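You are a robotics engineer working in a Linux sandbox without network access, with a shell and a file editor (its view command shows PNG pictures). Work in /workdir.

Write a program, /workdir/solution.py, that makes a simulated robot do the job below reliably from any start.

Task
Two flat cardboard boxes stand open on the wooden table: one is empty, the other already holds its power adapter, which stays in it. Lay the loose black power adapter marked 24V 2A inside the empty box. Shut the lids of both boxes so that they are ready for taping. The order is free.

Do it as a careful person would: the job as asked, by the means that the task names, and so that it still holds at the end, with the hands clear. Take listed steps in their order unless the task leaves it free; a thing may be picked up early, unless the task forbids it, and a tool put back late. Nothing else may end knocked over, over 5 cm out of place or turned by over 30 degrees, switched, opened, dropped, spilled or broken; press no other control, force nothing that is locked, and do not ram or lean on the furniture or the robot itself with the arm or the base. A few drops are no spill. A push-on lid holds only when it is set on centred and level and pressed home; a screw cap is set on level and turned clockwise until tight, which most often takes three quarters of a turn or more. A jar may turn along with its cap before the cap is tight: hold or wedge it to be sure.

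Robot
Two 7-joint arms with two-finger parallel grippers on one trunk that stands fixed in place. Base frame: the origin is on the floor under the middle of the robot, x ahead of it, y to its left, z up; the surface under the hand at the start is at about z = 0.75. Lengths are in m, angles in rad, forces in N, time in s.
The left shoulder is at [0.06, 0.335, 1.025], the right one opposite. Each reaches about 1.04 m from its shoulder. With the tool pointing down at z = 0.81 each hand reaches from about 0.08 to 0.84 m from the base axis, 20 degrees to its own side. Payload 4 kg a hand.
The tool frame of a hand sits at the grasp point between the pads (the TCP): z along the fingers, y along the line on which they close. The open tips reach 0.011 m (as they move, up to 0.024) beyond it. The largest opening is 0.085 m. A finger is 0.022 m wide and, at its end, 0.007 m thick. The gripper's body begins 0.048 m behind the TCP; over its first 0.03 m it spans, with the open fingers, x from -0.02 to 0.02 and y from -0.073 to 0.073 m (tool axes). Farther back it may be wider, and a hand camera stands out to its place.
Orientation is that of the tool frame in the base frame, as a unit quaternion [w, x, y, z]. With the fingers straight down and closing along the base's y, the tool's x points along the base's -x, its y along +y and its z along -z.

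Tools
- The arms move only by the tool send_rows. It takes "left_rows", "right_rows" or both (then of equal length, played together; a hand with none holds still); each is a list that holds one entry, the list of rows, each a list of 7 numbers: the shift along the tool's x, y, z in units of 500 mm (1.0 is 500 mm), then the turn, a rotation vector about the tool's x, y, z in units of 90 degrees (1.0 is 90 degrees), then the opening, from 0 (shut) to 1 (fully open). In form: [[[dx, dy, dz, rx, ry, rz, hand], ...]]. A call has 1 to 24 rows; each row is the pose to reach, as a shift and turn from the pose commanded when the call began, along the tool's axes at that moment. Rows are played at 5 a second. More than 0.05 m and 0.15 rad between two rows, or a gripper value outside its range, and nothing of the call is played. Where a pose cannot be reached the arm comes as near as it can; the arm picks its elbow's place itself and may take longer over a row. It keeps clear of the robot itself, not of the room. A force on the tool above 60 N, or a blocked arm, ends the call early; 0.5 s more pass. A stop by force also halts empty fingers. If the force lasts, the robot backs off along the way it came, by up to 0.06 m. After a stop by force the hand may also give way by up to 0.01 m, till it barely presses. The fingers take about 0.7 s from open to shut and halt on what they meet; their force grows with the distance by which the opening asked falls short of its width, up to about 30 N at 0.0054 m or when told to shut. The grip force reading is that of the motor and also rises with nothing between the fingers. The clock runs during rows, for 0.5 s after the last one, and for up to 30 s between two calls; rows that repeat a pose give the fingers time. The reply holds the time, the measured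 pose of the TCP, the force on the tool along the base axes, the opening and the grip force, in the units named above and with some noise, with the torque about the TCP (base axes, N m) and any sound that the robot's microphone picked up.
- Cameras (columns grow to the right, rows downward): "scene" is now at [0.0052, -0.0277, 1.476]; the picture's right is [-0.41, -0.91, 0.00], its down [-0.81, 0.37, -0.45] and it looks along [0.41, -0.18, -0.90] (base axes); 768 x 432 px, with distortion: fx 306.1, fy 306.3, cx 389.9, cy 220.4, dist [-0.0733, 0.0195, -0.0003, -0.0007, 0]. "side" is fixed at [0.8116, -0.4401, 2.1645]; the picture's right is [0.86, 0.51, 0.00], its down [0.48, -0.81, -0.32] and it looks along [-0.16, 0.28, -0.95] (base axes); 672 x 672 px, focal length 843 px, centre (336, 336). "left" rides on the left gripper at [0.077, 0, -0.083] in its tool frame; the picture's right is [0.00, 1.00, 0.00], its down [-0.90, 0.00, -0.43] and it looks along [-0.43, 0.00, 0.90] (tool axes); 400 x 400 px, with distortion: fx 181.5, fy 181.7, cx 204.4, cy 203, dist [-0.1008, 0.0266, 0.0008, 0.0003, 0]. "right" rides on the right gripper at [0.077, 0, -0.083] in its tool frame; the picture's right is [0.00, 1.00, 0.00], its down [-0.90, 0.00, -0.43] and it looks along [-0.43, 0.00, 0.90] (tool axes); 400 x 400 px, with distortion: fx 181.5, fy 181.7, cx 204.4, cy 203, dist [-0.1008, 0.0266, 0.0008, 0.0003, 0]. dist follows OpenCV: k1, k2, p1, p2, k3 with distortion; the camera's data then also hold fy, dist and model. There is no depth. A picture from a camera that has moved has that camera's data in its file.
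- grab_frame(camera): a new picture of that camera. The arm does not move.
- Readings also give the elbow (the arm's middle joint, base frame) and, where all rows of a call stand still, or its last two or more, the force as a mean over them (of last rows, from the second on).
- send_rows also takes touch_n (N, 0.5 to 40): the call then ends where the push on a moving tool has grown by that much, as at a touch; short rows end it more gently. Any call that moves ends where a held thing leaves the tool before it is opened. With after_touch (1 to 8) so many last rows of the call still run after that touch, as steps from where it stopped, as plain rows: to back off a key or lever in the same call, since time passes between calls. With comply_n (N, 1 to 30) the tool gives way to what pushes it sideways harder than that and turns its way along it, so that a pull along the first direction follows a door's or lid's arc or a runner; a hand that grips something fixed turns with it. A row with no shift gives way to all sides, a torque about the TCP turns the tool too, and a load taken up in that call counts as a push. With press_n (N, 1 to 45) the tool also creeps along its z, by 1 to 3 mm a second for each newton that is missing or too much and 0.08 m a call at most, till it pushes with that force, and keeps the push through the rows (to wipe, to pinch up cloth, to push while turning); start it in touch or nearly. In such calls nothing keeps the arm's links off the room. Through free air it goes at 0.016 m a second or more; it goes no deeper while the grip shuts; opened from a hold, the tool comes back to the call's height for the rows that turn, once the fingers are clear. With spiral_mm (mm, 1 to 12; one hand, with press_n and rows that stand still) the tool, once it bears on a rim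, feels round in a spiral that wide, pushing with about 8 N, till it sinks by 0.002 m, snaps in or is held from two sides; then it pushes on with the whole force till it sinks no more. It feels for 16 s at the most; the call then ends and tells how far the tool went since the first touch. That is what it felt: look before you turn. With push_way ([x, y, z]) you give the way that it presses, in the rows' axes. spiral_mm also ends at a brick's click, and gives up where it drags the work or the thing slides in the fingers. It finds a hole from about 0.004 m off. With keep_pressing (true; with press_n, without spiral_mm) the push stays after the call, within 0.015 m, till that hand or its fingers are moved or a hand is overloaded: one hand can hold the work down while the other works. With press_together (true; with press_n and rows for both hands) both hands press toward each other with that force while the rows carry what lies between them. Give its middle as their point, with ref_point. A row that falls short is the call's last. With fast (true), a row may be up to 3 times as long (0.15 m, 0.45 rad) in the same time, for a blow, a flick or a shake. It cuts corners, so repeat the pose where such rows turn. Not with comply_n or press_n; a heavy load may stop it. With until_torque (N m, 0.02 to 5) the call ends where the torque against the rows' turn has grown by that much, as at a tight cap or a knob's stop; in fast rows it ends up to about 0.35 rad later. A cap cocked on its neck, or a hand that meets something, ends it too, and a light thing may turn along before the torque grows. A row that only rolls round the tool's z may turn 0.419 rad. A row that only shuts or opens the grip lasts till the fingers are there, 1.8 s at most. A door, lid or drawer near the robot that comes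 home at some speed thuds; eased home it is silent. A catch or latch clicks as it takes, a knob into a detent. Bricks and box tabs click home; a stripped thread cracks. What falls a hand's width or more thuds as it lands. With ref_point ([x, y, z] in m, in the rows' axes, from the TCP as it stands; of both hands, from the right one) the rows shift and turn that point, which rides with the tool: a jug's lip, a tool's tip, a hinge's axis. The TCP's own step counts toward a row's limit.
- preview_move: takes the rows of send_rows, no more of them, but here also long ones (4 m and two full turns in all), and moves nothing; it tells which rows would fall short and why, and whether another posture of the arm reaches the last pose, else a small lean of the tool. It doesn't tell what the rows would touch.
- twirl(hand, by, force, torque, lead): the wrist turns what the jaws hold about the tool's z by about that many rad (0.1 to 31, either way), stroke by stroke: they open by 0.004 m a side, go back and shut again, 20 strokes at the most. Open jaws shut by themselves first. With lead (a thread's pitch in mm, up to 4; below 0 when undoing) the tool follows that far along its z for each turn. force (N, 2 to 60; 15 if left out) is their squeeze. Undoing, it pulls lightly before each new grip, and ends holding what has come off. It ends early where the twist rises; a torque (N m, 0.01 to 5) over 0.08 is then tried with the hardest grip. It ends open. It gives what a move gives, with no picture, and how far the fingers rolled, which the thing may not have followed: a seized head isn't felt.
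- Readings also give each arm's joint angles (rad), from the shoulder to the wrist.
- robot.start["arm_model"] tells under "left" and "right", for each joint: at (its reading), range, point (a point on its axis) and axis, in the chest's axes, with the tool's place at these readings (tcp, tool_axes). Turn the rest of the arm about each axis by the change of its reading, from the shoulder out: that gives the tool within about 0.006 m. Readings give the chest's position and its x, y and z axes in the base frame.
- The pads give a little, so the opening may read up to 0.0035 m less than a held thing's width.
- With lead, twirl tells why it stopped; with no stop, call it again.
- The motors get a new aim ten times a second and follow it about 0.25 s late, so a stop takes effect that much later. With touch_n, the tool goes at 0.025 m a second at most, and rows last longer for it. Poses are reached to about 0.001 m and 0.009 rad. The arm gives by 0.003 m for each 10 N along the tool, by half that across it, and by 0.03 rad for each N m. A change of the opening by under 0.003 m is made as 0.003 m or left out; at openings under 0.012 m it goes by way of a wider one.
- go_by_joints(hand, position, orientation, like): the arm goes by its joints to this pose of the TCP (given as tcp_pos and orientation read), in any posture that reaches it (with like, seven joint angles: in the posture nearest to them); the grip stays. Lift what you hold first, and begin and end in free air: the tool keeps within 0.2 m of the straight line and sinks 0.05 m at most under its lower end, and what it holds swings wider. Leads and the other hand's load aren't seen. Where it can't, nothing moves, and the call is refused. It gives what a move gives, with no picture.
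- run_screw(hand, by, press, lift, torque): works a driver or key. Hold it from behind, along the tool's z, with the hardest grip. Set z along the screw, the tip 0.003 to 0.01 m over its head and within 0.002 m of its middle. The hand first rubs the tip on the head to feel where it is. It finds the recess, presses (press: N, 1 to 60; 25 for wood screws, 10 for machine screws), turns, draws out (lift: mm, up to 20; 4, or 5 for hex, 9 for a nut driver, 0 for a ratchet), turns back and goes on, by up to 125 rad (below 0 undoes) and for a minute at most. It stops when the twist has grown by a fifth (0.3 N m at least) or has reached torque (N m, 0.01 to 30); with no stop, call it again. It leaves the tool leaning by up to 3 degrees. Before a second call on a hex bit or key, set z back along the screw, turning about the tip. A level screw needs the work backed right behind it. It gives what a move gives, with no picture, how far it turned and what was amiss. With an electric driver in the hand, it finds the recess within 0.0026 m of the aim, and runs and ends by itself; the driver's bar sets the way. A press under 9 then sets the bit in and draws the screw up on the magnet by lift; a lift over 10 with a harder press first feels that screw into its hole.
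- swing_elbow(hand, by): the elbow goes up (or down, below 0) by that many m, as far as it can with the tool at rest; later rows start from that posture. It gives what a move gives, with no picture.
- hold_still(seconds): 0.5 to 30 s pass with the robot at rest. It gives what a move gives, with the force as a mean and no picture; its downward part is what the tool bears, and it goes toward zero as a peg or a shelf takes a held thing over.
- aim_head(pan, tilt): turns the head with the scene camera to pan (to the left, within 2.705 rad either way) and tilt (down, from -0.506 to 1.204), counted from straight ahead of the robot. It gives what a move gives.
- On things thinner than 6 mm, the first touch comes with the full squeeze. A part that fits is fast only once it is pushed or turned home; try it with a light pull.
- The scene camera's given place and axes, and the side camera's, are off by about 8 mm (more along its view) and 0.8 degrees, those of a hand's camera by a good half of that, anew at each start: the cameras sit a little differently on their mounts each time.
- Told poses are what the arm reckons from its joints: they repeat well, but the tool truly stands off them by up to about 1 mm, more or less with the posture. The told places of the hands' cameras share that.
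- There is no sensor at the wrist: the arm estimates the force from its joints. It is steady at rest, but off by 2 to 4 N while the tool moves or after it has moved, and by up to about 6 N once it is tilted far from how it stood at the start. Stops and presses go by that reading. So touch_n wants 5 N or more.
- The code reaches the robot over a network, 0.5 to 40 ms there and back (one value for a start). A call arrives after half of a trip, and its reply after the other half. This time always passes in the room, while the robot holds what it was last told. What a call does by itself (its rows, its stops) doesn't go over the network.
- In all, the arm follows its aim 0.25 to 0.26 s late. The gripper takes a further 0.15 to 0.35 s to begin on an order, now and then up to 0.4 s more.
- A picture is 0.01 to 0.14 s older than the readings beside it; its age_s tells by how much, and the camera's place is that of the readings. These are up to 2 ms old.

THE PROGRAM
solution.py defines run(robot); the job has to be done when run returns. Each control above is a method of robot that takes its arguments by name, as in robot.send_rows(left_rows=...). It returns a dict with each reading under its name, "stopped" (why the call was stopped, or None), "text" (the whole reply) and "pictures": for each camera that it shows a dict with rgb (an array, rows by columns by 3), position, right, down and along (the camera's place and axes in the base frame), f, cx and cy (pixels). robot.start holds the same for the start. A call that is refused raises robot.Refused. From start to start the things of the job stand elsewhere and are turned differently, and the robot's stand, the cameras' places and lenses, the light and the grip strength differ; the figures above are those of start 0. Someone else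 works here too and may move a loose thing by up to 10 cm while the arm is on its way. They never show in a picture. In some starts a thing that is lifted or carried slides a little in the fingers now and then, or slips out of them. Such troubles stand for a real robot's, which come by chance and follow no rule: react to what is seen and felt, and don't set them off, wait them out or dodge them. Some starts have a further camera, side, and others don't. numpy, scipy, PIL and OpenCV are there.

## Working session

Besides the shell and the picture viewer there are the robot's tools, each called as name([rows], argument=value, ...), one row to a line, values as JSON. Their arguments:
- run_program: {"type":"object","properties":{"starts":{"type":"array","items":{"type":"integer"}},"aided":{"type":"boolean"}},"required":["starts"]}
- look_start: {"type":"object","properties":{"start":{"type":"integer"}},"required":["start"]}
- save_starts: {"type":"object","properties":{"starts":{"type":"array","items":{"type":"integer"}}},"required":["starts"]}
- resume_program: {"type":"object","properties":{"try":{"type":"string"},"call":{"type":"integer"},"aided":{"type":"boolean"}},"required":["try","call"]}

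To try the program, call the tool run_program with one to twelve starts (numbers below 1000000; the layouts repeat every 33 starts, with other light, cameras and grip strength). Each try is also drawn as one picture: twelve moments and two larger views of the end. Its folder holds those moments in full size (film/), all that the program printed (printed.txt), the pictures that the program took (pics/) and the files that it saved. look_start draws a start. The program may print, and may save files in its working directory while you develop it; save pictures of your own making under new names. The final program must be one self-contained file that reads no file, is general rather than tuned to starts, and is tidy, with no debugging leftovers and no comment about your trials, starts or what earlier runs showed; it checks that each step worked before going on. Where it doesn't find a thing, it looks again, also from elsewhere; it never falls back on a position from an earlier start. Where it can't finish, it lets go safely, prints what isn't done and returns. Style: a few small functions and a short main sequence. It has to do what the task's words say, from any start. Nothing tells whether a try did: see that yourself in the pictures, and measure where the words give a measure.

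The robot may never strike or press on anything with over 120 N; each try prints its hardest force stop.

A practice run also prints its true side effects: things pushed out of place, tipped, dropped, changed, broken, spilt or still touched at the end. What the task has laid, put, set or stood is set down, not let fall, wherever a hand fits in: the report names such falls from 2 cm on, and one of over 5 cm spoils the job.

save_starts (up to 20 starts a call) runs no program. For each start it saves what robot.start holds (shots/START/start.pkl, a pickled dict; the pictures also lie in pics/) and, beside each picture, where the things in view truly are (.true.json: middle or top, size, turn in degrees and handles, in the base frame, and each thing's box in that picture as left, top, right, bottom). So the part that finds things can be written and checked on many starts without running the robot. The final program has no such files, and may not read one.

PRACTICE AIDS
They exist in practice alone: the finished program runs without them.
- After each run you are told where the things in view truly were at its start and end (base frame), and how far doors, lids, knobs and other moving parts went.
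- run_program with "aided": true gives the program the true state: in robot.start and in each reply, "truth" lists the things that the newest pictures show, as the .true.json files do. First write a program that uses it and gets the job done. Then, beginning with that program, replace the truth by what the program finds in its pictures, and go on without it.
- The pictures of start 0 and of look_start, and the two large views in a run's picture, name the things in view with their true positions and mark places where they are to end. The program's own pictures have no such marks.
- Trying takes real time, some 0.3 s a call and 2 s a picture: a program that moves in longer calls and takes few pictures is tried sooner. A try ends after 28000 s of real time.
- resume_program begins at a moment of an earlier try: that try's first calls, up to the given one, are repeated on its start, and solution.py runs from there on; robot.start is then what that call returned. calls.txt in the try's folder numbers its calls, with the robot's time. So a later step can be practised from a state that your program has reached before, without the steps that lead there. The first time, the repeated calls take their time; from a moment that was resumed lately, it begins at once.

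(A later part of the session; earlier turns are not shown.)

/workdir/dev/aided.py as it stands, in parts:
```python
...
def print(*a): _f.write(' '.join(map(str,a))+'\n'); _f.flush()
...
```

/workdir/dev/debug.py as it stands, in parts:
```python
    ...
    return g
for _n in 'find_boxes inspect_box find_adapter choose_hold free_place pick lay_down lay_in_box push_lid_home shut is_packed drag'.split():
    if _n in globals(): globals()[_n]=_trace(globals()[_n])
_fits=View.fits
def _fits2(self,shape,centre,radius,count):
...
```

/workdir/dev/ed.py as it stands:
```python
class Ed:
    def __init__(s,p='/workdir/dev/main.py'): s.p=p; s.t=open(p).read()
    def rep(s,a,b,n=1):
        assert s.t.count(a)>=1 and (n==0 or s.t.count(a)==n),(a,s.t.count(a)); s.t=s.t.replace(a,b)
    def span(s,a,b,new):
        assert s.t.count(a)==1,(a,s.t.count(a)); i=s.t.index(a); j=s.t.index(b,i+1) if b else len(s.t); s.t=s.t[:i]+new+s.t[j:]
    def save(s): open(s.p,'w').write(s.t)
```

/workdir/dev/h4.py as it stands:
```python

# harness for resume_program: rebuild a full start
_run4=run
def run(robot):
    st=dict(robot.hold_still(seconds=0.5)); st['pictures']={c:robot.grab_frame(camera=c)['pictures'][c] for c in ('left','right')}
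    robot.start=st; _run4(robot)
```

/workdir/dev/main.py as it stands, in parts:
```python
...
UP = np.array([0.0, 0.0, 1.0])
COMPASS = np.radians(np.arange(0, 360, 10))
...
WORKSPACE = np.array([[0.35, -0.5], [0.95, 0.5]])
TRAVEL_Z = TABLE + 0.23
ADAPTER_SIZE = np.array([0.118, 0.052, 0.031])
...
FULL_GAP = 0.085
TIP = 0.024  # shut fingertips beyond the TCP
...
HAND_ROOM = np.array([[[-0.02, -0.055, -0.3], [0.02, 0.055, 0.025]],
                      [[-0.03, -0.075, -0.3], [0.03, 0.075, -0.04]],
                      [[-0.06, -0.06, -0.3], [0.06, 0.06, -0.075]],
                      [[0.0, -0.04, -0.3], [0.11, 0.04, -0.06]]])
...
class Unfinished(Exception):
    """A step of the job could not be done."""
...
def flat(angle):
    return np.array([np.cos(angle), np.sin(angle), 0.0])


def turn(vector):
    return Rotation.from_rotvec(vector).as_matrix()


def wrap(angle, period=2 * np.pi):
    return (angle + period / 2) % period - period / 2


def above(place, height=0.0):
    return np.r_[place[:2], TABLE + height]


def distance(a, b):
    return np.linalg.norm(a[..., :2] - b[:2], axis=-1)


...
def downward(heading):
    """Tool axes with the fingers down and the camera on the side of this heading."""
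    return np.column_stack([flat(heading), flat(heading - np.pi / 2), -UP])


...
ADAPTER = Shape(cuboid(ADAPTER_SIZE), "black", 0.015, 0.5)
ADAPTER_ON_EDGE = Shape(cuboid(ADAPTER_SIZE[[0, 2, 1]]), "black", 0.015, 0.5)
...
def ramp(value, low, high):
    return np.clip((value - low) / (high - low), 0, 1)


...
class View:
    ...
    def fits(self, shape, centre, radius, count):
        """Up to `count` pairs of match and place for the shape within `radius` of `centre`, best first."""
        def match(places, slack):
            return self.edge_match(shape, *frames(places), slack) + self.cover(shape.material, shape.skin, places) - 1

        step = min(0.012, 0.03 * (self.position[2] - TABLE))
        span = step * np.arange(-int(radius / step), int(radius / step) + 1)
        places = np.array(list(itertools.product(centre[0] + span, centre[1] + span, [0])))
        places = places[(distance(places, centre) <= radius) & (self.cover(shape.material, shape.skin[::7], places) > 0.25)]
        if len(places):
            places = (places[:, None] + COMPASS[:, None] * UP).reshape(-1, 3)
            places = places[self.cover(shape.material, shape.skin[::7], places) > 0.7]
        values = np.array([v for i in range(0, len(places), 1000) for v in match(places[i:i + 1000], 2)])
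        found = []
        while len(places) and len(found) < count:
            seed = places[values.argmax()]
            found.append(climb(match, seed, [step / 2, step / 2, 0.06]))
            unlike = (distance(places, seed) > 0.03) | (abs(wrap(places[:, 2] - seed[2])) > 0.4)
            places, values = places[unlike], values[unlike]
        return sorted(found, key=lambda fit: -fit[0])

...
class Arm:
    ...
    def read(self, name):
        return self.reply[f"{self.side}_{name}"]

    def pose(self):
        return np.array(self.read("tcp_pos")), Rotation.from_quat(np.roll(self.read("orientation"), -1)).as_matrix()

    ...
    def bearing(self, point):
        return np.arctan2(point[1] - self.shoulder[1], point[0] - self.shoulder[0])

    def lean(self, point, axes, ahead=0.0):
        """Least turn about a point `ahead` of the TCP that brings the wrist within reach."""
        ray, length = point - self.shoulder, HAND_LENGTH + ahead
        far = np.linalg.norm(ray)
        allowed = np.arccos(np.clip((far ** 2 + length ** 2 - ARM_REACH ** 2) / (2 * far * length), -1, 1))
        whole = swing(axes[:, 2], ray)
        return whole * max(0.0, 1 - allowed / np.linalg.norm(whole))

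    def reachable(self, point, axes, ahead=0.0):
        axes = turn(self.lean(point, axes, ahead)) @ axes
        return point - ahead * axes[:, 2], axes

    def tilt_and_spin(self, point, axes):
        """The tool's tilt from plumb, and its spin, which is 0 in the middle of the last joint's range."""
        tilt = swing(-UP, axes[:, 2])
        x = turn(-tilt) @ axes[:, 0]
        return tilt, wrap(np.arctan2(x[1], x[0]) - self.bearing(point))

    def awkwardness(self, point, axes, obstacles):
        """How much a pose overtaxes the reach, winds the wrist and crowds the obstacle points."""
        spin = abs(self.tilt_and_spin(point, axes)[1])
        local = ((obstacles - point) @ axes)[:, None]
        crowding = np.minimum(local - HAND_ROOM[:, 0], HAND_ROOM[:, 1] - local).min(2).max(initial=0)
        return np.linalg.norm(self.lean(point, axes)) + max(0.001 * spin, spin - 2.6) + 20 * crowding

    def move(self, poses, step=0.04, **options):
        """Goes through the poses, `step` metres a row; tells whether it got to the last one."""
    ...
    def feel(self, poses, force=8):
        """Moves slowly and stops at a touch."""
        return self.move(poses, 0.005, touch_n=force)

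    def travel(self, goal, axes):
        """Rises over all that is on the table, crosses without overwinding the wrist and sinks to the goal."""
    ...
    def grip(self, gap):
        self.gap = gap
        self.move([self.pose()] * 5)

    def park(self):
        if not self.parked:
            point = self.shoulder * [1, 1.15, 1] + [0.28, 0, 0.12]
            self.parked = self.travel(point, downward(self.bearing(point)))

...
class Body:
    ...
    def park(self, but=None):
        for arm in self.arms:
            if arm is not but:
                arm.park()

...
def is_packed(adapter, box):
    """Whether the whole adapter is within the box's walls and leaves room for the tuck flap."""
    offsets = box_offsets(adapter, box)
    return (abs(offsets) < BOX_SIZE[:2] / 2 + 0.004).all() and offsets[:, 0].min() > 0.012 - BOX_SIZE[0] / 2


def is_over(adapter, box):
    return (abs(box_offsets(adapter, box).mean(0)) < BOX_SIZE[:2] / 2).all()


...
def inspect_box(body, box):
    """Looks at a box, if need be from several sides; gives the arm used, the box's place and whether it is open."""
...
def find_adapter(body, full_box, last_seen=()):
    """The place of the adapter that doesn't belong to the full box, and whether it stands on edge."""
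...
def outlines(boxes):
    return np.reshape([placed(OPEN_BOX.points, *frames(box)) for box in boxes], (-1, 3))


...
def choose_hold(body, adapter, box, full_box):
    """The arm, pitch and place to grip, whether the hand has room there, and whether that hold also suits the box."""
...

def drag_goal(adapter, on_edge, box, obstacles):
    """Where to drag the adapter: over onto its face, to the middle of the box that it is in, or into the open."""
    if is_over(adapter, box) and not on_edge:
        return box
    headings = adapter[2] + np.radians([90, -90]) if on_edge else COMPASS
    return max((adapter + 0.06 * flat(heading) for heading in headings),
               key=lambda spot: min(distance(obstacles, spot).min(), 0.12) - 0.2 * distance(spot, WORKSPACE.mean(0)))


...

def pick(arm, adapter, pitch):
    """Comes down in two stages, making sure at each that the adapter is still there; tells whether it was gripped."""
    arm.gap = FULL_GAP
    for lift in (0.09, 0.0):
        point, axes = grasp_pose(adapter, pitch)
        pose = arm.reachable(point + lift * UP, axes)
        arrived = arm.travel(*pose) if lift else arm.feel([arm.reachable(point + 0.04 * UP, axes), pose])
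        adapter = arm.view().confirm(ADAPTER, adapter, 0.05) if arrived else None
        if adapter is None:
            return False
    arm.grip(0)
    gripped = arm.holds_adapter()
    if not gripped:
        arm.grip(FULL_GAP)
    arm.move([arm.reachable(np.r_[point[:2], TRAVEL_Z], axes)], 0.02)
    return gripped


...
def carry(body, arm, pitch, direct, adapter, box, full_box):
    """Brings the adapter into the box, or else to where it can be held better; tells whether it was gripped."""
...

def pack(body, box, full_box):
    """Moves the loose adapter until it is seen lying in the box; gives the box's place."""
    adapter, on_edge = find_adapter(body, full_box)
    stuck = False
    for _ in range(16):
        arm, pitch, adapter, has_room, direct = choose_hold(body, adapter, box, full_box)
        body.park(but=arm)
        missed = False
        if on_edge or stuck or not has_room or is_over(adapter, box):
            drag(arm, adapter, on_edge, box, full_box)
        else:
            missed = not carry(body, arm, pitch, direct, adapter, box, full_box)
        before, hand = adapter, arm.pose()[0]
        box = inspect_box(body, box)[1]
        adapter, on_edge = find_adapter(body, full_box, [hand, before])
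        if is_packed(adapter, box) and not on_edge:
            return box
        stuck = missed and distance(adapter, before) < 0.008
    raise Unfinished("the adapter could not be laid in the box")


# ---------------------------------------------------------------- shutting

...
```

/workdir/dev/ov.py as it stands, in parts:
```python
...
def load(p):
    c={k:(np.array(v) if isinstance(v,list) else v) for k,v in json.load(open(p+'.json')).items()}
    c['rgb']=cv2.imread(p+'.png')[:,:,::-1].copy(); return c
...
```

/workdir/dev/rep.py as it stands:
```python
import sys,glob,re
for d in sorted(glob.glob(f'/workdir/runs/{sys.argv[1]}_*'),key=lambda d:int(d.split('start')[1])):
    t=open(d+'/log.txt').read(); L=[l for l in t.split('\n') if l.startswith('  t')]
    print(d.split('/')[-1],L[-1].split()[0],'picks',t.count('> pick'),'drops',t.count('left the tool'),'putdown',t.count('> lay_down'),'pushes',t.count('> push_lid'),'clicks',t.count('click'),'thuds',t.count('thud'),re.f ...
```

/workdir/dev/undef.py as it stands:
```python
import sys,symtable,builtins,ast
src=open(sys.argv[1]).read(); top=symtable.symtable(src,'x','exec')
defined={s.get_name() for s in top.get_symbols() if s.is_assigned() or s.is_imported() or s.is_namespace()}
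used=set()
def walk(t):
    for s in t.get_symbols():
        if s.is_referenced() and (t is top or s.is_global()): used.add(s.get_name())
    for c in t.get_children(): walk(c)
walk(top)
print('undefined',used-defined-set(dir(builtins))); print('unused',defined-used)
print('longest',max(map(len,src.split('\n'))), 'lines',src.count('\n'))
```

View /tmp/a.png

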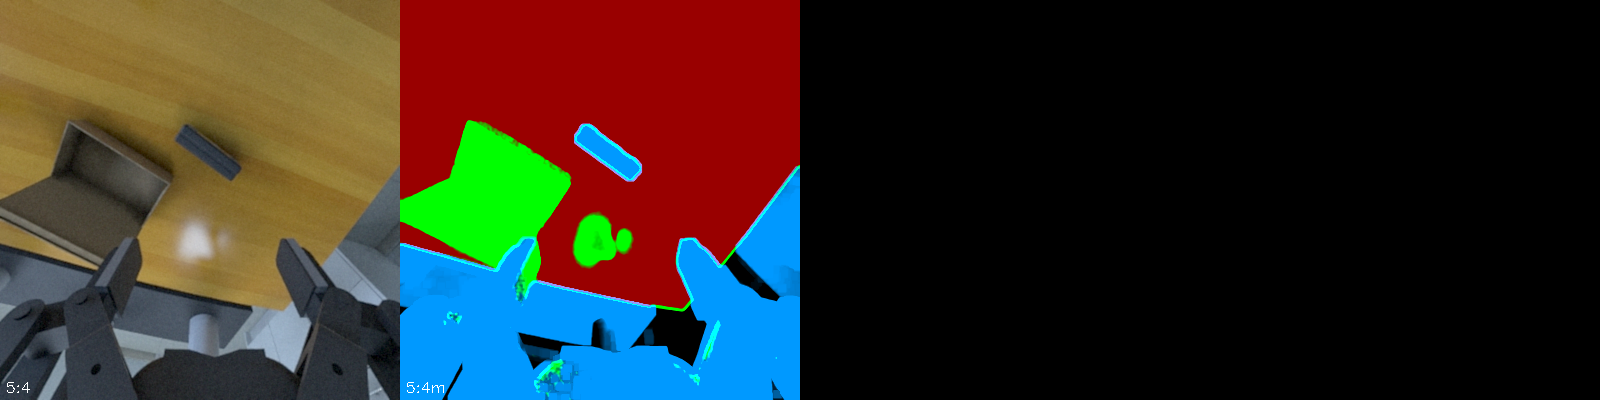

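```bash
cd /workdir && cat > /tmp/e.py <<'E'
import sys; sys.path.insert(0,'dev')
from ed import Ed
e=Ed()
e.rep('shape.skin[::7], places) > 0.25)]','shape.skin[::7], places) > 0.08)]')
e.span('def drag_goal(','def pick(','''def drag_goal(adapter, box, obstacles):
    """Where to drag the adapter: to the middle of the box if it is over the box, or else into the open."""
    if is_over(adapter, box):
        return box
    return max((adapter + 0.06 * flat(heading) for heading in COMPASS),
               key=lambda spot: min(distance(obstacles, spot).min(), 0.12) - 0.2 * distance(spot, WORKSPACE.mean(0)))


def drag(arm, adapter, goal, obstacles):
    """Presses the shut fingertips on an adapter that can't be gripped and slides it to the goal."""
    poses = [arm.reachable(above(adapter, ADAPTER_SIZE[2]), turn(tilt * flat(side)) @ downward(heading), TIP)
             for tilt, side, heading in itertools.product((0.2, 0.4), COMPASS[::3], COMPASS[::2])]
    point, axes = min(poses, key=lambda pose: arm.awkwardness(*pose, obstacles) + 0.02 * pose[1][2, 2])
    arm.gap = 0
    if arm.travel(*arm.reachable(point + 0.05 * UP, axes)) and not arm.feel([(point - 0.015 * UP, axes)]):
        arm.move([arm.pose()] * 4 + [(arm.pose()[0] + above(goal) - above(adapter), axes)], 0.004, press_n=10)


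def lay_flat(arm, adapter, obstacles):
    """Grips an adapter that stands on edge, leans it well past its balance and slips the fingers off it."""
    def leaned(side, angle):
        pivot = above(adapter, 0.002) + side * ADAPTER_SIZE[2] / 2 * axes[:, 1]
        rolled = turn(side * angle * axes[:, 0])
        return pivot + rolled @ (point - pivot), rolled @ axes

    point, axes = arm.reachable(above(adapter, 0.032), downward(adapter[2]), TIP)
    side = min((1, -1), key=lambda side: arm.awkwardness(*leaned(side, 0.75), obstacles))
    arm.gap = FULL_GAP
    if arm.travel(point, axes):
        arm.grip(0)
        arm.feel([leaned(side, angle) for angle in (0.25, 0.5, 0.75)], 15)
        arm.grip(ADAPTER_SIZE[2] + 0.008)
        arm.move([(arm.pose()[0] - 0.05 * arm.pose()[1][:, 2], arm.pose()[1])], 0.005)


''')
e.span('def pack(','# ---------------------------------------------------------------- shutting','''def advance(body, adapter, on_edge, stuck, box, full_box):
    """Does the next thing that the adapter needs; gives the hand's place and whether a grip was missed."""
    arm, pitch, adapter, has_room, direct = choose_hold(body, adapter, box, full_box)
    obstacles, missed = outlines([box, full_box]), False
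    body.park(but=arm)
    if on_edge:
        lay_flat(arm, adapter, obstacles)
    elif stuck or not has_room or is_over(adapter, box):
        drag(arm, adapter, drag_goal(adapter, box, obstacles), obstacles)
    else:
        missed = not carry(body, arm, pitch, direct, adapter, box, full_box)
    return arm.pose()[0], missed


def pack(body, box, full_box):
    """Moves the loose adapter until it is seen lying in the box; gives the box's place."""
    adapter, on_edge = find_adapter(body, full_box)
    stuck = False
    for _ in range(16):
        before = adapter
        hand, missed = advance(body, adapter, on_edge, stuck, box, full_box)
        box = inspect_box(body, box)[1]
        adapter, on_edge = find_adapter(body, full_box, [hand, before])
        if is_packed(adapter, box) and not on_edge:
            return box
        stuck = missed and distance(adapter, before) < 0.008
    raise Unfinished("the adapter could not be laid in the box")


''')
e.save()
from main import *
for n,sh,w in (('flat',ADAPTER,0.026),('edge',ADAPTER_ON_EDGE,0.0155)): print(n,(abs(sh.skin[::7,0])<w+0.004).mean())
E
python /tmp/e.py && python dev/undef.py dev/main.py; sed -i 's/is_packed drag/is_packed drag lay_flat/' dev/debug.py; cat dev/main.py dev/debug.py dev/h4.py > solution.py
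```

```text
flat 0.2777777777777778
edge 0.16666666666666666
undefined set()
unused {'run'}
longest 130 lines 672
```

resume_program(try="025_start76", call=28, aided=true)

```text
start 76: the program ran to its end; ended at 749 s after 566 calls; force stops 0; side effects: none; picture: runs/032_start76/film.png
truly, at the start (base frame, m): twenty-four volt two amp power adapter middle [0.658, -0.211, 0.765], turned 144.0 degrees; twenty-four volt two amp adapter box top [0.661, 0.017, 0.753], turned 82.0 degrees; twenty-four volt two amp adapter box lid middle [0.67, 0.077, 0.857], turned to 95.0 degrees (shut 0.0, open 170.0); gashed adapter box lid middle [0.883, 0.035, 0.857], turned to 95.0 degrees (shut 0.0, open 170.0); packing tape roll middle [0.55, 0.311, 0.81], turned -89.0 degrees
truly, at the end (base frame, m): twenty-four volt two amp power adapter middle [0.533, -0.128, 0.765], turned 145.0 degrees; twenty-four volt two amp adapter box top [0.661, 0.018, 0.753], turned 82.0 degrees; twenty-four volt two amp adapter box lid middle [0.67, 0.077, 0.857], turned to 94.9 degrees (shut 0.0, open 170.0); gashed adapter box lid middle [0.883, 0.035, 0.857], turned to 95.0 degrees (shut 0.0, open 170.0); twenty-four volt two amp adapter box middle [0.661, 0.018, 0.774], turned 82.0 degrees
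truly, parts that move: twenty-four volt two amp adapter box lid turns from 0 (shut) to 170 (open) degrees: 95 at the start, 94.9 to 95 on the way, 94.9 at the end; gashed adapter box lid turns from 0 (shut) to 170 (open) degrees: 95 at the start, 95 to 95 on the way, 95 at the end; flat adapter box lid turns from 0 (shut) to 170 (open) degrees: -0 at the start, -0 to -0 on the way, -0 at the end; long box lid turns from 0 (shut) to 170 (open) degrees: -0 at the start, -0 to -0 on the way, -0 at the end; small carton left end flap turns from 0 (shut) to 170 (open) degrees: 0 at the start, 0 to 0 on the way, 0 at the end; small carton back long flap turns from 0 (shut) to 170 (open) degrees: 0 at the start, 0 to 0 on the way, 0 at the end; small flat box lid turns from 0 (shut) to 170 (open) degrees: -0 at the start, -0 to -0 on the way, -0 at the end; small carton front long flap turns from 0 (shut) to 170 (open) degrees: -0 at the start, -0 to -0 on the way, -0 at the end
Not done: packing and shutting the empty box (the adapter could not be laid in the box).
Not done: shutting the box that was already full (a lid would not stay shut).
```

resume_program(try="025_start5", call=37, aided=true)

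```text
start 5: the program ran to its end; ended at 510 s after 195 calls; force stops 0; side effects: none; picture: runs/033_start5/film.png
truly, at the start (base frame, m): twenty-four volt two amp power adapter middle [0.455, -0.204, 0.765], turned -151.0 degrees; twenty-four volt two amp adapter box top [0.49, -0.007, 0.753], turned 164.0 degrees; twenty-four volt two amp adapter box lid middle [0.432, 0.01, 0.857], turned to 95.0 degrees (shut 0.0, open 170.0); gashed adapter box lid middle [0.883, 0.035, 0.857], turned to 95.0 degrees (shut 0.0, open 170.0); packing tape roll middle [0.549, 0.311, 0.81], turned -89.0 degrees; twenty-four volt two amp adapter box middle [0.49, -0.007, 0.774], turned 164.0 degrees
truly, at the end (base frame, m): twenty-four volt two amp power adapter middle [0.491, -0.007, 0.768], turned -107.0 degrees; twenty-four volt two amp adapter box top [0.488, -0.006, 0.753], turned 163.0 degrees; twenty-four volt two amp adapter box lid middle [0.492, -0.007, 0.798], turned to -0.0 degrees (shut 0.0, open 170.0); gashed adapter box lid middle [0.886, 0.099, 0.798], turned to -0.0 degrees (shut 0.0, open 170.0); free end of the full spare tape roll middle [0.374, 0.74, 0.984], turned to 0.0 degrees (shut -10.0, open 178.0); packing tape roll middle [0.549, 0.311, 0.81], turned -89.0 degrees; full spare tape roll middle [0.36, 0.8, 0.984], turned -90.0 degrees
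truly, parts that move: twenty-four volt two amp adapter box lid turns from 0 (shut) to 170 (open) degrees: 95 at the start, -0 to 95 on the way, -0 at the end; gashed adapter box lid turns from 0 (shut) to 170 (open) degrees: 95 at the start, -0 to 95 on the way, -0 at the end; free end of the full spare tape roll turns from -10 (shut) to 178 (open) degrees: 0 at the start, 0 to 0 on the way, 0 at the end; flat adapter box lid turns from 0 (shut) to 170 (open) degrees: -0 at the start, -0 to -0 on the way, -0 at the end; long box lid turns from 0 (shut) to 170 (open) degrees: -0 at the start, -0 to -0 on the way, -0 at the end; small carton back long flap turns from 0 (shut) to 170 (open) degrees: 0 at the start, 0 to 0 on the way, 0 at the end; small flat box lid turns from 0 (shut) to 170 (open) degrees: -0 at the start, -0 to -0 on the way, -0 at the end; small carton front long flap turns from 0 (shut) to 170 (open) degrees: -0 at the start, -0 to -0 on the way, -0 at the end
```

```bash
cd /workdir && cp dev/main.py solution.py; for d in runs/032_* runs/033_*; do grep -B4 '< lay_flat' $d/log.txt | grep '^  t' | sed -E 's/q7.*gap/gap/; s/box \[.*lids//; s/STOP stopped//' | cut -c1-110 | head -8; done
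```

```text
  t130.0 l [ 0.552 -0.102  0.807] gap 0.0313  | ad [0.551, -0.102, 0.776] 144.0 90  94.9 95.0  
  t132.5 l [ 0.529 -0.135  0.802] gap 0.0313 15 | ad [0.54, -0.118, 0.78] 144.0 133  94.9 95.0  
  t134.4 l [ 0.528 -0.136  0.801] gap 0.0393  | ad [0.538, -0.12, 0.779] 144.0 139  94.9 95.0  
  t138.5 l [ 0.507 -0.161  0.838] gap 0.0393  | ad [0.533, -0.128, 0.765] 145.0 180  94.9 95.0  
  t120.0 r [ 0.585 -0.162  0.806] gap 0.0307  | ad [0.585, -0.161, 0.776] -108.0 90  95.0 95.0  
  t122.5 r [ 0.617 -0.171  0.805] gap 0.0307 15 | ad [0.601, -0.165, 0.78] -108.0 125  95.0 95.0  
  t124.2 r [ 0.617 -0.171  0.805] gap 0.0397  | ad [0.604, -0.166, 0.78] -108.0 129  95.0 95.0  
  t125.1 r [ 0.618 -0.172  0.809] gap 0.0397  | ad [0.603, -0.166, 0.78] -108.0 128  95.0 95.0  
  t145.3 r [ 0.578 -0.158  0.806] gap 0.0313  | ad [0.579, -0.158, 0.776] -108.0 90  95.0 95.0  
  t147.6 r [ 0.611 -0.167  0.805] gap 0.0313 15 | ad [0.594, -0.161, 0.78] -108.0 126  95.0 95.0  
  t149.5 r [ 0.61  -0.167  0.805] gap 0.0397  | ad [0.596, -0.162, 0.78] -108.0 131  95.0 95.0  
  t150.4 r [ 0.611 -0.168  0.807] gap 0.0397  | ad [0.596, -0.162, 0.78] -108.0 130  95.0 95.0  
```

```bash
cd /workdir && grep -A7 '< lay_flat' runs/032_start76/log.txt | grep '^  t' | head -3 | sed -E 's/ F\[.*lids//' | cut -c1-200; sed -n '/< lay_flat/,$p' runs/032_start76/log.txt | grep -o 'STOP.*' | sed -E 's/row [0-9]+//' | sort | uniq -c | sort -rn | head -3; grep -B1 '< lay_flat' runs/033_start5/log.txt | head -1 | grep -o 'STOP.*'; python - <<'E'
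import pickle,glob,numpy as np
st=pickle.load(open('/workdir/shots/0/start.pkl','rb')); m=st['arm_model']['left']
print([j['range'] for j in m['joints']] if 'joints' in m else str(m)[:300])
S=pickle.load(open('/workdir/runs/032_start76/shots.pkl','rb'))
print([(s['reply']['left_joint angles'],s['reply']['left_tcp_pos']) for s in S if s['cam']=='left'][-1])
for side in ('left','right'):
    Q=np.array([s['reply'][side+'_joint angles'] for d in glob.glob('/workdir/runs/024_*') for s in pickle.load(open(d+'/shots.pkl','rb')) if s['cam']==side]); print(side,Q.min(0),np.median(Q,0),Q.max(0))
    Q=np.array([pickle.load(open(f,'rb'))[side+'_joint angles'] for f in glob.glob('/workdir/shots/*/start.pkl')]); print(' starts',Q.min(0),Q.max(0))
E
```

```text
  t139.9 l [ 0.509 -0.164  0.874] q7 -0.4 94.9 95.0  
  t142.8 l [ 0.509 -0.164  0.874] q7 -0.4 94.9 95.0  
  t143.7 r [ 0.339 -0.384  1.144] q7 0.1 94.9 95.0  
      1 STOP stopped in  (left hand): the arm was blocked; the commanded pose is now the measured one
{'at': [-0.06039, 0.23422, -0.56741, 1.52332, 0.12601, 1.4214, 2.62986], 'range': [[-3.05433, 3.05433], [-2.19911, 2.19911], [-3.05433, 3.05433], [0.03491, 2.53073], [-3.05433, 3.05433], [-2.04204, 2.04204], [-3.05433, 3.05433]], 'point': [[0.06, 0.33, -0.1284], [0.0597, 0.3354, 0.0], [0.108, 0.3447
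([0.935, 1.131, -0.696, 0.634, 1.229, 1.883, -0.565], [0.4971, -0.1285, 0.9548])
left [-2.869 -1.384 -2.192  0.386 -0.976  1.093 -2.271] [ 0.104   0.9715 -0.664   0.479   0.5085  1.55   -0.129 ] [0.988 1.335 1.065 1.477 0.888 1.784 0.932]
 starts [-1.016 -0.843 -1.838  1.258 -0.367  1.326 -2.833] [2.381 0.749 1.522 1.651 0.829 1.876 3.021]
right [-0.159  0.251 -0.726  0.403 -0.14   0.087 -1.808] [ 0.219   0.818  -0.358   1.0185  0.2595  1.4495 -0.025 ] [0.726 1.127 0.545 1.951 0.548 1.761 1.45 ]
 starts [-0.644  0.079 -1.478  1.148 -0.323  1.325 -2.595] [0.665 0.55  0.808 1.721 0.496 1.653 2.651]
```

```bash
cd /workdir && cat > /tmp/e.py <<'E'
import sys; sys.path.insert(0,'dev')
from ed import Ed
e=Ed()
e.rep('ARM_REACH = 0.72','USUAL_POSTURE = [0.2, 0.8, -0.4, 1.0, 0.3, 1.45, 0.0]\nARM_REACH = 0.72')
e.span('    def awkwardness(','    def move(','''    def awkwardness(self, point, axes, obstacles):
        """How much a pose overtaxes the reach, winds or folds the wrist and crowds the obstacle points."""
        spin = abs(self.tilt_and_spin(point, axes)[1])
        fold = max(0.0, -axes[:, 2] @ flat(self.bearing(point)) - 0.35)
        local = ((obstacles - point) @ axes)[:, None]
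        crowding = np.minimum(local - HAND_ROOM[:, 0], HAND_ROOM[:, 1] - local).min(2).max(initial=0)
        return np.linalg.norm(self.lean(point, axes)) + max(0.001 * spin, spin - 2.6) + fold + 20 * crowding

''')
e.span('    def travel(','    def grip(','''    def cross(self, goal, axes):
        """Rises over all that is on the table and goes over the goal without overwinding the wrist."""
        start, start_axes = self.pose()
        tilt, spin = self.tilt_and_spin(start, start_axes)
        tilt *= ramp(start[2], TRAVEL_Z - 0.1, TRAVEL_Z)
        joint = self.read("joint angles")[6] * (1 if self.side == "right" else -1)
        first = np.r_[start[:2], max(start[2], TRAVEL_Z), tilt, joint + wrap(spin - joint)]
        last = np.hstack([goal[:2], max(goal[2], TRAVEL_Z), *self.tilt_and_spin(goal, axes)])
        count = int(max(distance(first, last) / 0.035, 2 * abs(last[6] - first[6]))) + 3
        way = [self.reachable(stage[:3], turn(stage[3:6]) @ downward(self.bearing(stage) + stage[6]))
               for stage in np.linspace(first, last, count)]
        return self.move(way + way[-1:])

    def untangle(self):
        """Takes the arm's usual posture, high over where the hand is."""
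        point = above(np.clip(self.pose()[0][:2], *WORKSPACE), 0.33)
        point, axes = self.reachable(point, downward(self.bearing(point)))
        self.reply = self.robot.go_by_joints(hand=self.side, position=point.tolist(), like=USUAL_POSTURE,
                                             orientation=np.roll(Rotation.from_matrix(axes).as_quat(), 1).tolist())

    def travel(self, goal, axes):
        """Crosses the table, from another posture if the arm falls short, and sinks to the goal."""
        arrived = self.cross(goal, axes)
        if not arrived and "blocked" in (self.reply["stopped"] or "blocked"):
            self.untangle()
            arrived = self.cross(goal, axes)
        return arrived and (goal[2] >= TRAVEL_Z or self.feel([(goal, axes)], 10))

''')
e.span('def lay_flat(','def pick(','''def leaning_pose(adapter, side, angle, back=0.0):
    """Tool pose that leans an adapter, standing on edge, over to one side; `back` draws the fingers off it."""
    axes = downward(adapter[2])
    across = side * ADAPTER_SIZE[2] / 2 * axes[:, 1]
    rolled = turn(side * angle * axes[:, 0])
    return above(adapter, 0.002) + across + rolled @ ((0.03 + TIP + back) * UP - across), rolled @ axes


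def lay_flat(body, adapter, obstacles):
    """Grips an adapter that stands on edge, leans it well past its balance and slips the fingers off it."""
    ways = itertools.product(body.arms, (adapter, adapter + np.pi * UP), (1, -1))
    arm, adapter, side = min(ways, key=lambda way: way[0].awkwardness(*leaning_pose(*way[1:], 0.75), obstacles))
    body.park(but=arm)
    arm.gap = FULL_GAP
    if arm.travel(*arm.reachable(*leaning_pose(adapter, side, 0.0))):
        arm.grip(0)
        arm.feel([arm.reachable(*leaning_pose(adapter, side, angle)) for angle in (0.25, 0.5, 0.75)], 15)
        arm.grip(ADAPTER_SIZE[2] + 0.008)
        arm.move([arm.reachable(*leaning_pose(adapter, side, 0.75, back=0.04))], 0.005)


''')
e.span('def advance(','# ---------------------------------------------------------------- shutting','''def bring_on(body, adapter, box, full_box, stuck):
    """Carries the adapter or, if it can't be gripped, drags it; tells whether a grip was missed."""
    arm, pitch, adapter, has_room, direct = choose_hold(body, adapter, box, full_box)
    body.park(but=arm)
    if has_room and not stuck and not is_over(adapter, box):
        return not carry(body, arm, pitch, direct, adapter, box, full_box)
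    obstacles = outlines([box, full_box])
    drag(arm, adapter, drag_goal(adapter, box, obstacles), obstacles)
    return False


def pack(body, box, full_box):
    """Moves the loose adapter until it is seen lying in the box; gives the box's place."""
    adapter, on_edge = find_adapter(body, full_box)
    missed_at = None
    for _ in range(16):
        if on_edge:
            lay_flat(body, adapter, outlines([box, full_box]))
        else:
            stuck = missed_at is not None and distance(adapter, missed_at) < 0.008
            missed_at = adapter if bring_on(body, adapter, box, full_box, stuck) else None
        last_seen = [arm.pose()[0] for arm in body.arms if not arm.parked] + [adapter]
        box = inspect_box(body, box)[1]
        adapter, on_edge = find_adapter(body, full_box, last_seen)
        if is_packed(adapter, box) and not on_edge:
            return box
    raise Unfinished("the adapter could not be laid in the box")


''')
e.rep('''        arrived = self.cross(goal, axes)
        if not arrived and "blocked" in (self.reply["stopped"] or "blocked"):
''','''        arrived = self.cross(goal, axes)
        if not arrived and (not self.reply["stopped"] or "blocked" in self.reply["stopped"]):
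''')
e.save()
E
python /tmp/e.py && python dev/undef.py dev/main.py; grep -q untangle dev/debug.py || sed -i 's/^_fits=View.fits/Arm.untangle=_trace(Arm.untangle)\n_fits=View.fits/' dev/debug.py; sed -i "s/'putdown',t.count('> lay_down')/'untangle',t.count('> untangle'),'drags',t.count('> drag')+t.count('> lay_flat')/" dev/rep.py; cat dev/main.py dev/debug.py dev/h4.py > solution.py; grep -E ' 13[89]\.' runs/032_start76/calls.txt; python - <<'E'
import pickle,glob,numpy as np
R=[]
for f in glob.glob('/workdir/shots/*/start.pkl'):
    s=pickle.load(open(f,'rb'))
    for side in ('left','right'):
        q=np.array(s[side+'_joint angles']); R.append((round(float(np.linalg.norm((q-[0.2,0.4,-0.5,1.4,0.2,1.45,0])[:6])),1),f.split('/')[-2]+side[0]))
print(sorted(R)[-14:])
E
```

```text
undefined set()
unused {'run'}
longest 130 lines 695
60 138.5 s send_rows
61 139.9 s send_rows
62 139.9 s grab_frame
[(2.8, '271l'), (2.8, '9l'), (2.9, '181l'), (3.0, '108l'), (3.0, '141l'), (3.0, '143l'), (3.0, '168l'), (3.0, '245l'), (3.0, '267l'), (3.1, '135l'), (3.1, '234l'), (3.1, '235l'), (3.1, '239l'), (3.2, '172l')]
```

resume_program(try="025_start76", call=28, aided=true)

```text
start 76: the program ran to its end; ended at 253 s after 80 calls; force stops 0; side effects: none; picture: runs/034_start76/film.png
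truly, at the start (base frame, m): twenty-four volt two amp power adapter middle [0.658, -0.211, 0.765], turned 144.0 degrees; twenty-four volt two amp adapter box top [0.661, 0.017, 0.753], turned 82.0 degrees; twenty-four volt two amp adapter box lid middle [0.67, 0.077, 0.857], turned to 95.0 degrees (shut 0.0, open 170.0); gashed adapter box lid middle [0.883, 0.035, 0.857], turned to 95.0 degrees (shut 0.0, open 170.0); packing tape roll middle [0.55, 0.311, 0.81], turned -89.0 degrees
truly, at the end (base frame, m): twenty-four volt two amp power adapter middle [0.659, 0.016, 0.768], turned 171.0 degrees; twenty-four volt two amp adapter box top [0.661, 0.017, 0.753], turned 82.0 degrees; twenty-four volt two amp adapter box lid middle [0.661, 0.014, 0.798], turned to -0.0 degrees (shut 0.0, open 170.0); gashed adapter box lid middle [0.886, 0.099, 0.798], turned to -0.0 degrees (shut 0.0, open 170.0); packing tape roll middle [0.55, 0.311, 0.81], turned -89.0 degrees
truly, parts that move: twenty-four volt two amp adapter box lid turns from 0 (shut) to 170 (open) degrees: 95 at the start, -0 to 95 on the way, -0 at the end; gashed adapter box lid turns from 0 (shut) to 170 (open) degrees: 95 at the start, -0 to 95 on the way, -0 at the end; flat adapter box lid turns from 0 (shut) to 170 (open) degrees: -0 at the start, -0 to -0 on the way, -0 at the end; long box lid turns from 0 (shut) to 170 (open) degrees: -0 at the start, -0 to -0 on the way, -0 at the end; small carton left end flap turns from 0 (shut) to 170 (open) degrees: 0 at the start, 0 to 0 on the way, 0 at the end; small carton back long flap turns from 0 (shut) to 170 (open) degrees: 0 at the start, 0 to 0 on the way, 0 at the end; small flat box lid turns from 0 (shut) to 170 (open) degrees: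 -0 at the start, -0 to -0 on the way, -0 at the end; small carton front long flap turns from 0 (shut) to 170 (open) degrees: -0 at the start, -0 to -0 on the way, -0 at the end
```

resume_program(try="025_start5", call=37, aided=true)

```text
start 5: the program ran to its end; ended at 229 s after 66 calls; force stops 0; side effects: none; picture: runs/035_start5/film.png
truly, at the start (base frame, m): twenty-four volt two amp power adapter middle [0.455, -0.204, 0.765], turned -151.0 degrees; twenty-four volt two amp adapter box top [0.49, -0.007, 0.753], turned 164.0 degrees; twenty-four volt two amp adapter box lid middle [0.432, 0.01, 0.857], turned to 95.0 degrees (shut 0.0, open 170.0); gashed adapter box lid middle [0.883, 0.035, 0.857], turned to 95.0 degrees (shut 0.0, open 170.0); packing tape roll middle [0.549, 0.311, 0.81], turned -89.0 degrees; twenty-four volt two amp adapter box middle [0.49, -0.007, 0.774], turned 164.0 degrees
truly, at the end (base frame, m): twenty-four volt two amp power adapter middle [0.483, -0.011, 0.768], turned -111.0 degrees; twenty-four volt two amp adapter box top [0.484, -0.008, 0.753], turned 161.0 degrees; twenty-four volt two amp adapter box lid middle [0.487, -0.009, 0.798], turned to -0.0 degrees (shut 0.0, open 170.0); gashed adapter box lid middle [0.886, 0.099, 0.798], turned to -0.0 degrees (shut 0.0, open 170.0); free end of the full spare tape roll middle [0.374, 0.74, 0.984], turned to 0.0 degrees (shut -10.0, open 178.0); packing tape roll middle [0.549, 0.311, 0.81], turned -89.0 degrees; full spare tape roll middle [0.36, 0.8, 0.984], turned -90.0 degrees
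truly, parts that move: twenty-four volt two amp adapter box lid turns from 0 (shut) to 170 (open) degrees: 95 at the start, -0 to 98.9 on the way, -0 at the end; gashed adapter box lid turns from 0 (shut) to 170 (open) degrees: 95 at the start, -0 to 95 on the way, -0 at the end; free end of the full spare tape roll turns from -10 (shut) to 178 (open) degrees: 0 at the start, 0 to 0 on the way, 0 at the end; flat adapter box lid turns from 0 (shut) to 170 (open) degrees: -0 at the start, -0 to -0 on the way, -0 at the end; long box lid turns from 0 (shut) to 170 (open) degrees: -0 at the start, -0 to -0 on the way, -0 at the end; small flat box lid turns from 0 (shut) to 170 (open) degrees: -0 at the start, -0 to -0 on the way, -0 at the end; small carton back long flap turns from 0 (shut) to 170 (open) degrees: 0 at the start, 0 to 0 on the way, 0 at the end; small carton front long flap turns from 0 (shut) to 170 (open) degrees: -0 at the start, -0 to -0 on the way, -0 at the end
```

```bash
cd /workdir && for n in 034 035; do python dev/rep.py $n | cut -c1-90; grep -B3 '< lay_flat' runs/${n}_*/log.txt | grep '^  t' | sed -E 's/q7.*gap/gap/; s/box \[.*lids//; s/STOP stopped//' | cut -c1-130 | head -6; done
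```

```text
034_start76 t253.1 picks 1 drops 0 untangle 0 drags 1 pushes 2 clicks 2 thuds 0 ['(left,0.
  t133.1 r [ 0.529 -0.136  0.802] gap 0.0309 15 | ad [0.54, -0.119, 0.78] 145.0 133  94.9 95.0  
  t135.0 r [ 0.529 -0.136  0.802] gap 0.0393  | ad [0.539, -0.121, 0.779] 145.0 138  94.9 95.0  
  t137.1 r [ 0.514 -0.157  0.831] gap 0.0393  | ad [0.534, -0.128, 0.765] 145.0 180  94.9 95.0  
035_start5 t229.0 picks 1 drops 0 untangle 0 drags 1 pushes 2 clicks 2 thuds 0 ['(right,0.
  t120.7 r [ 0.546 -0.148  0.802] gap 0.0307 15 | ad [0.566, -0.155, 0.78] -108.0 47  95.0 95.0  
  t122.6 r [ 0.546 -0.148  0.802] gap 0.0397  | ad [0.563, -0.154, 0.779] -108.0 42  95.0 95.0  
  t125.0 r [ 0.521 -0.139  0.832] gap 0.0397  | ad [0.554, -0.15, 0.765] -109.0 0  98.9 95.0  
```

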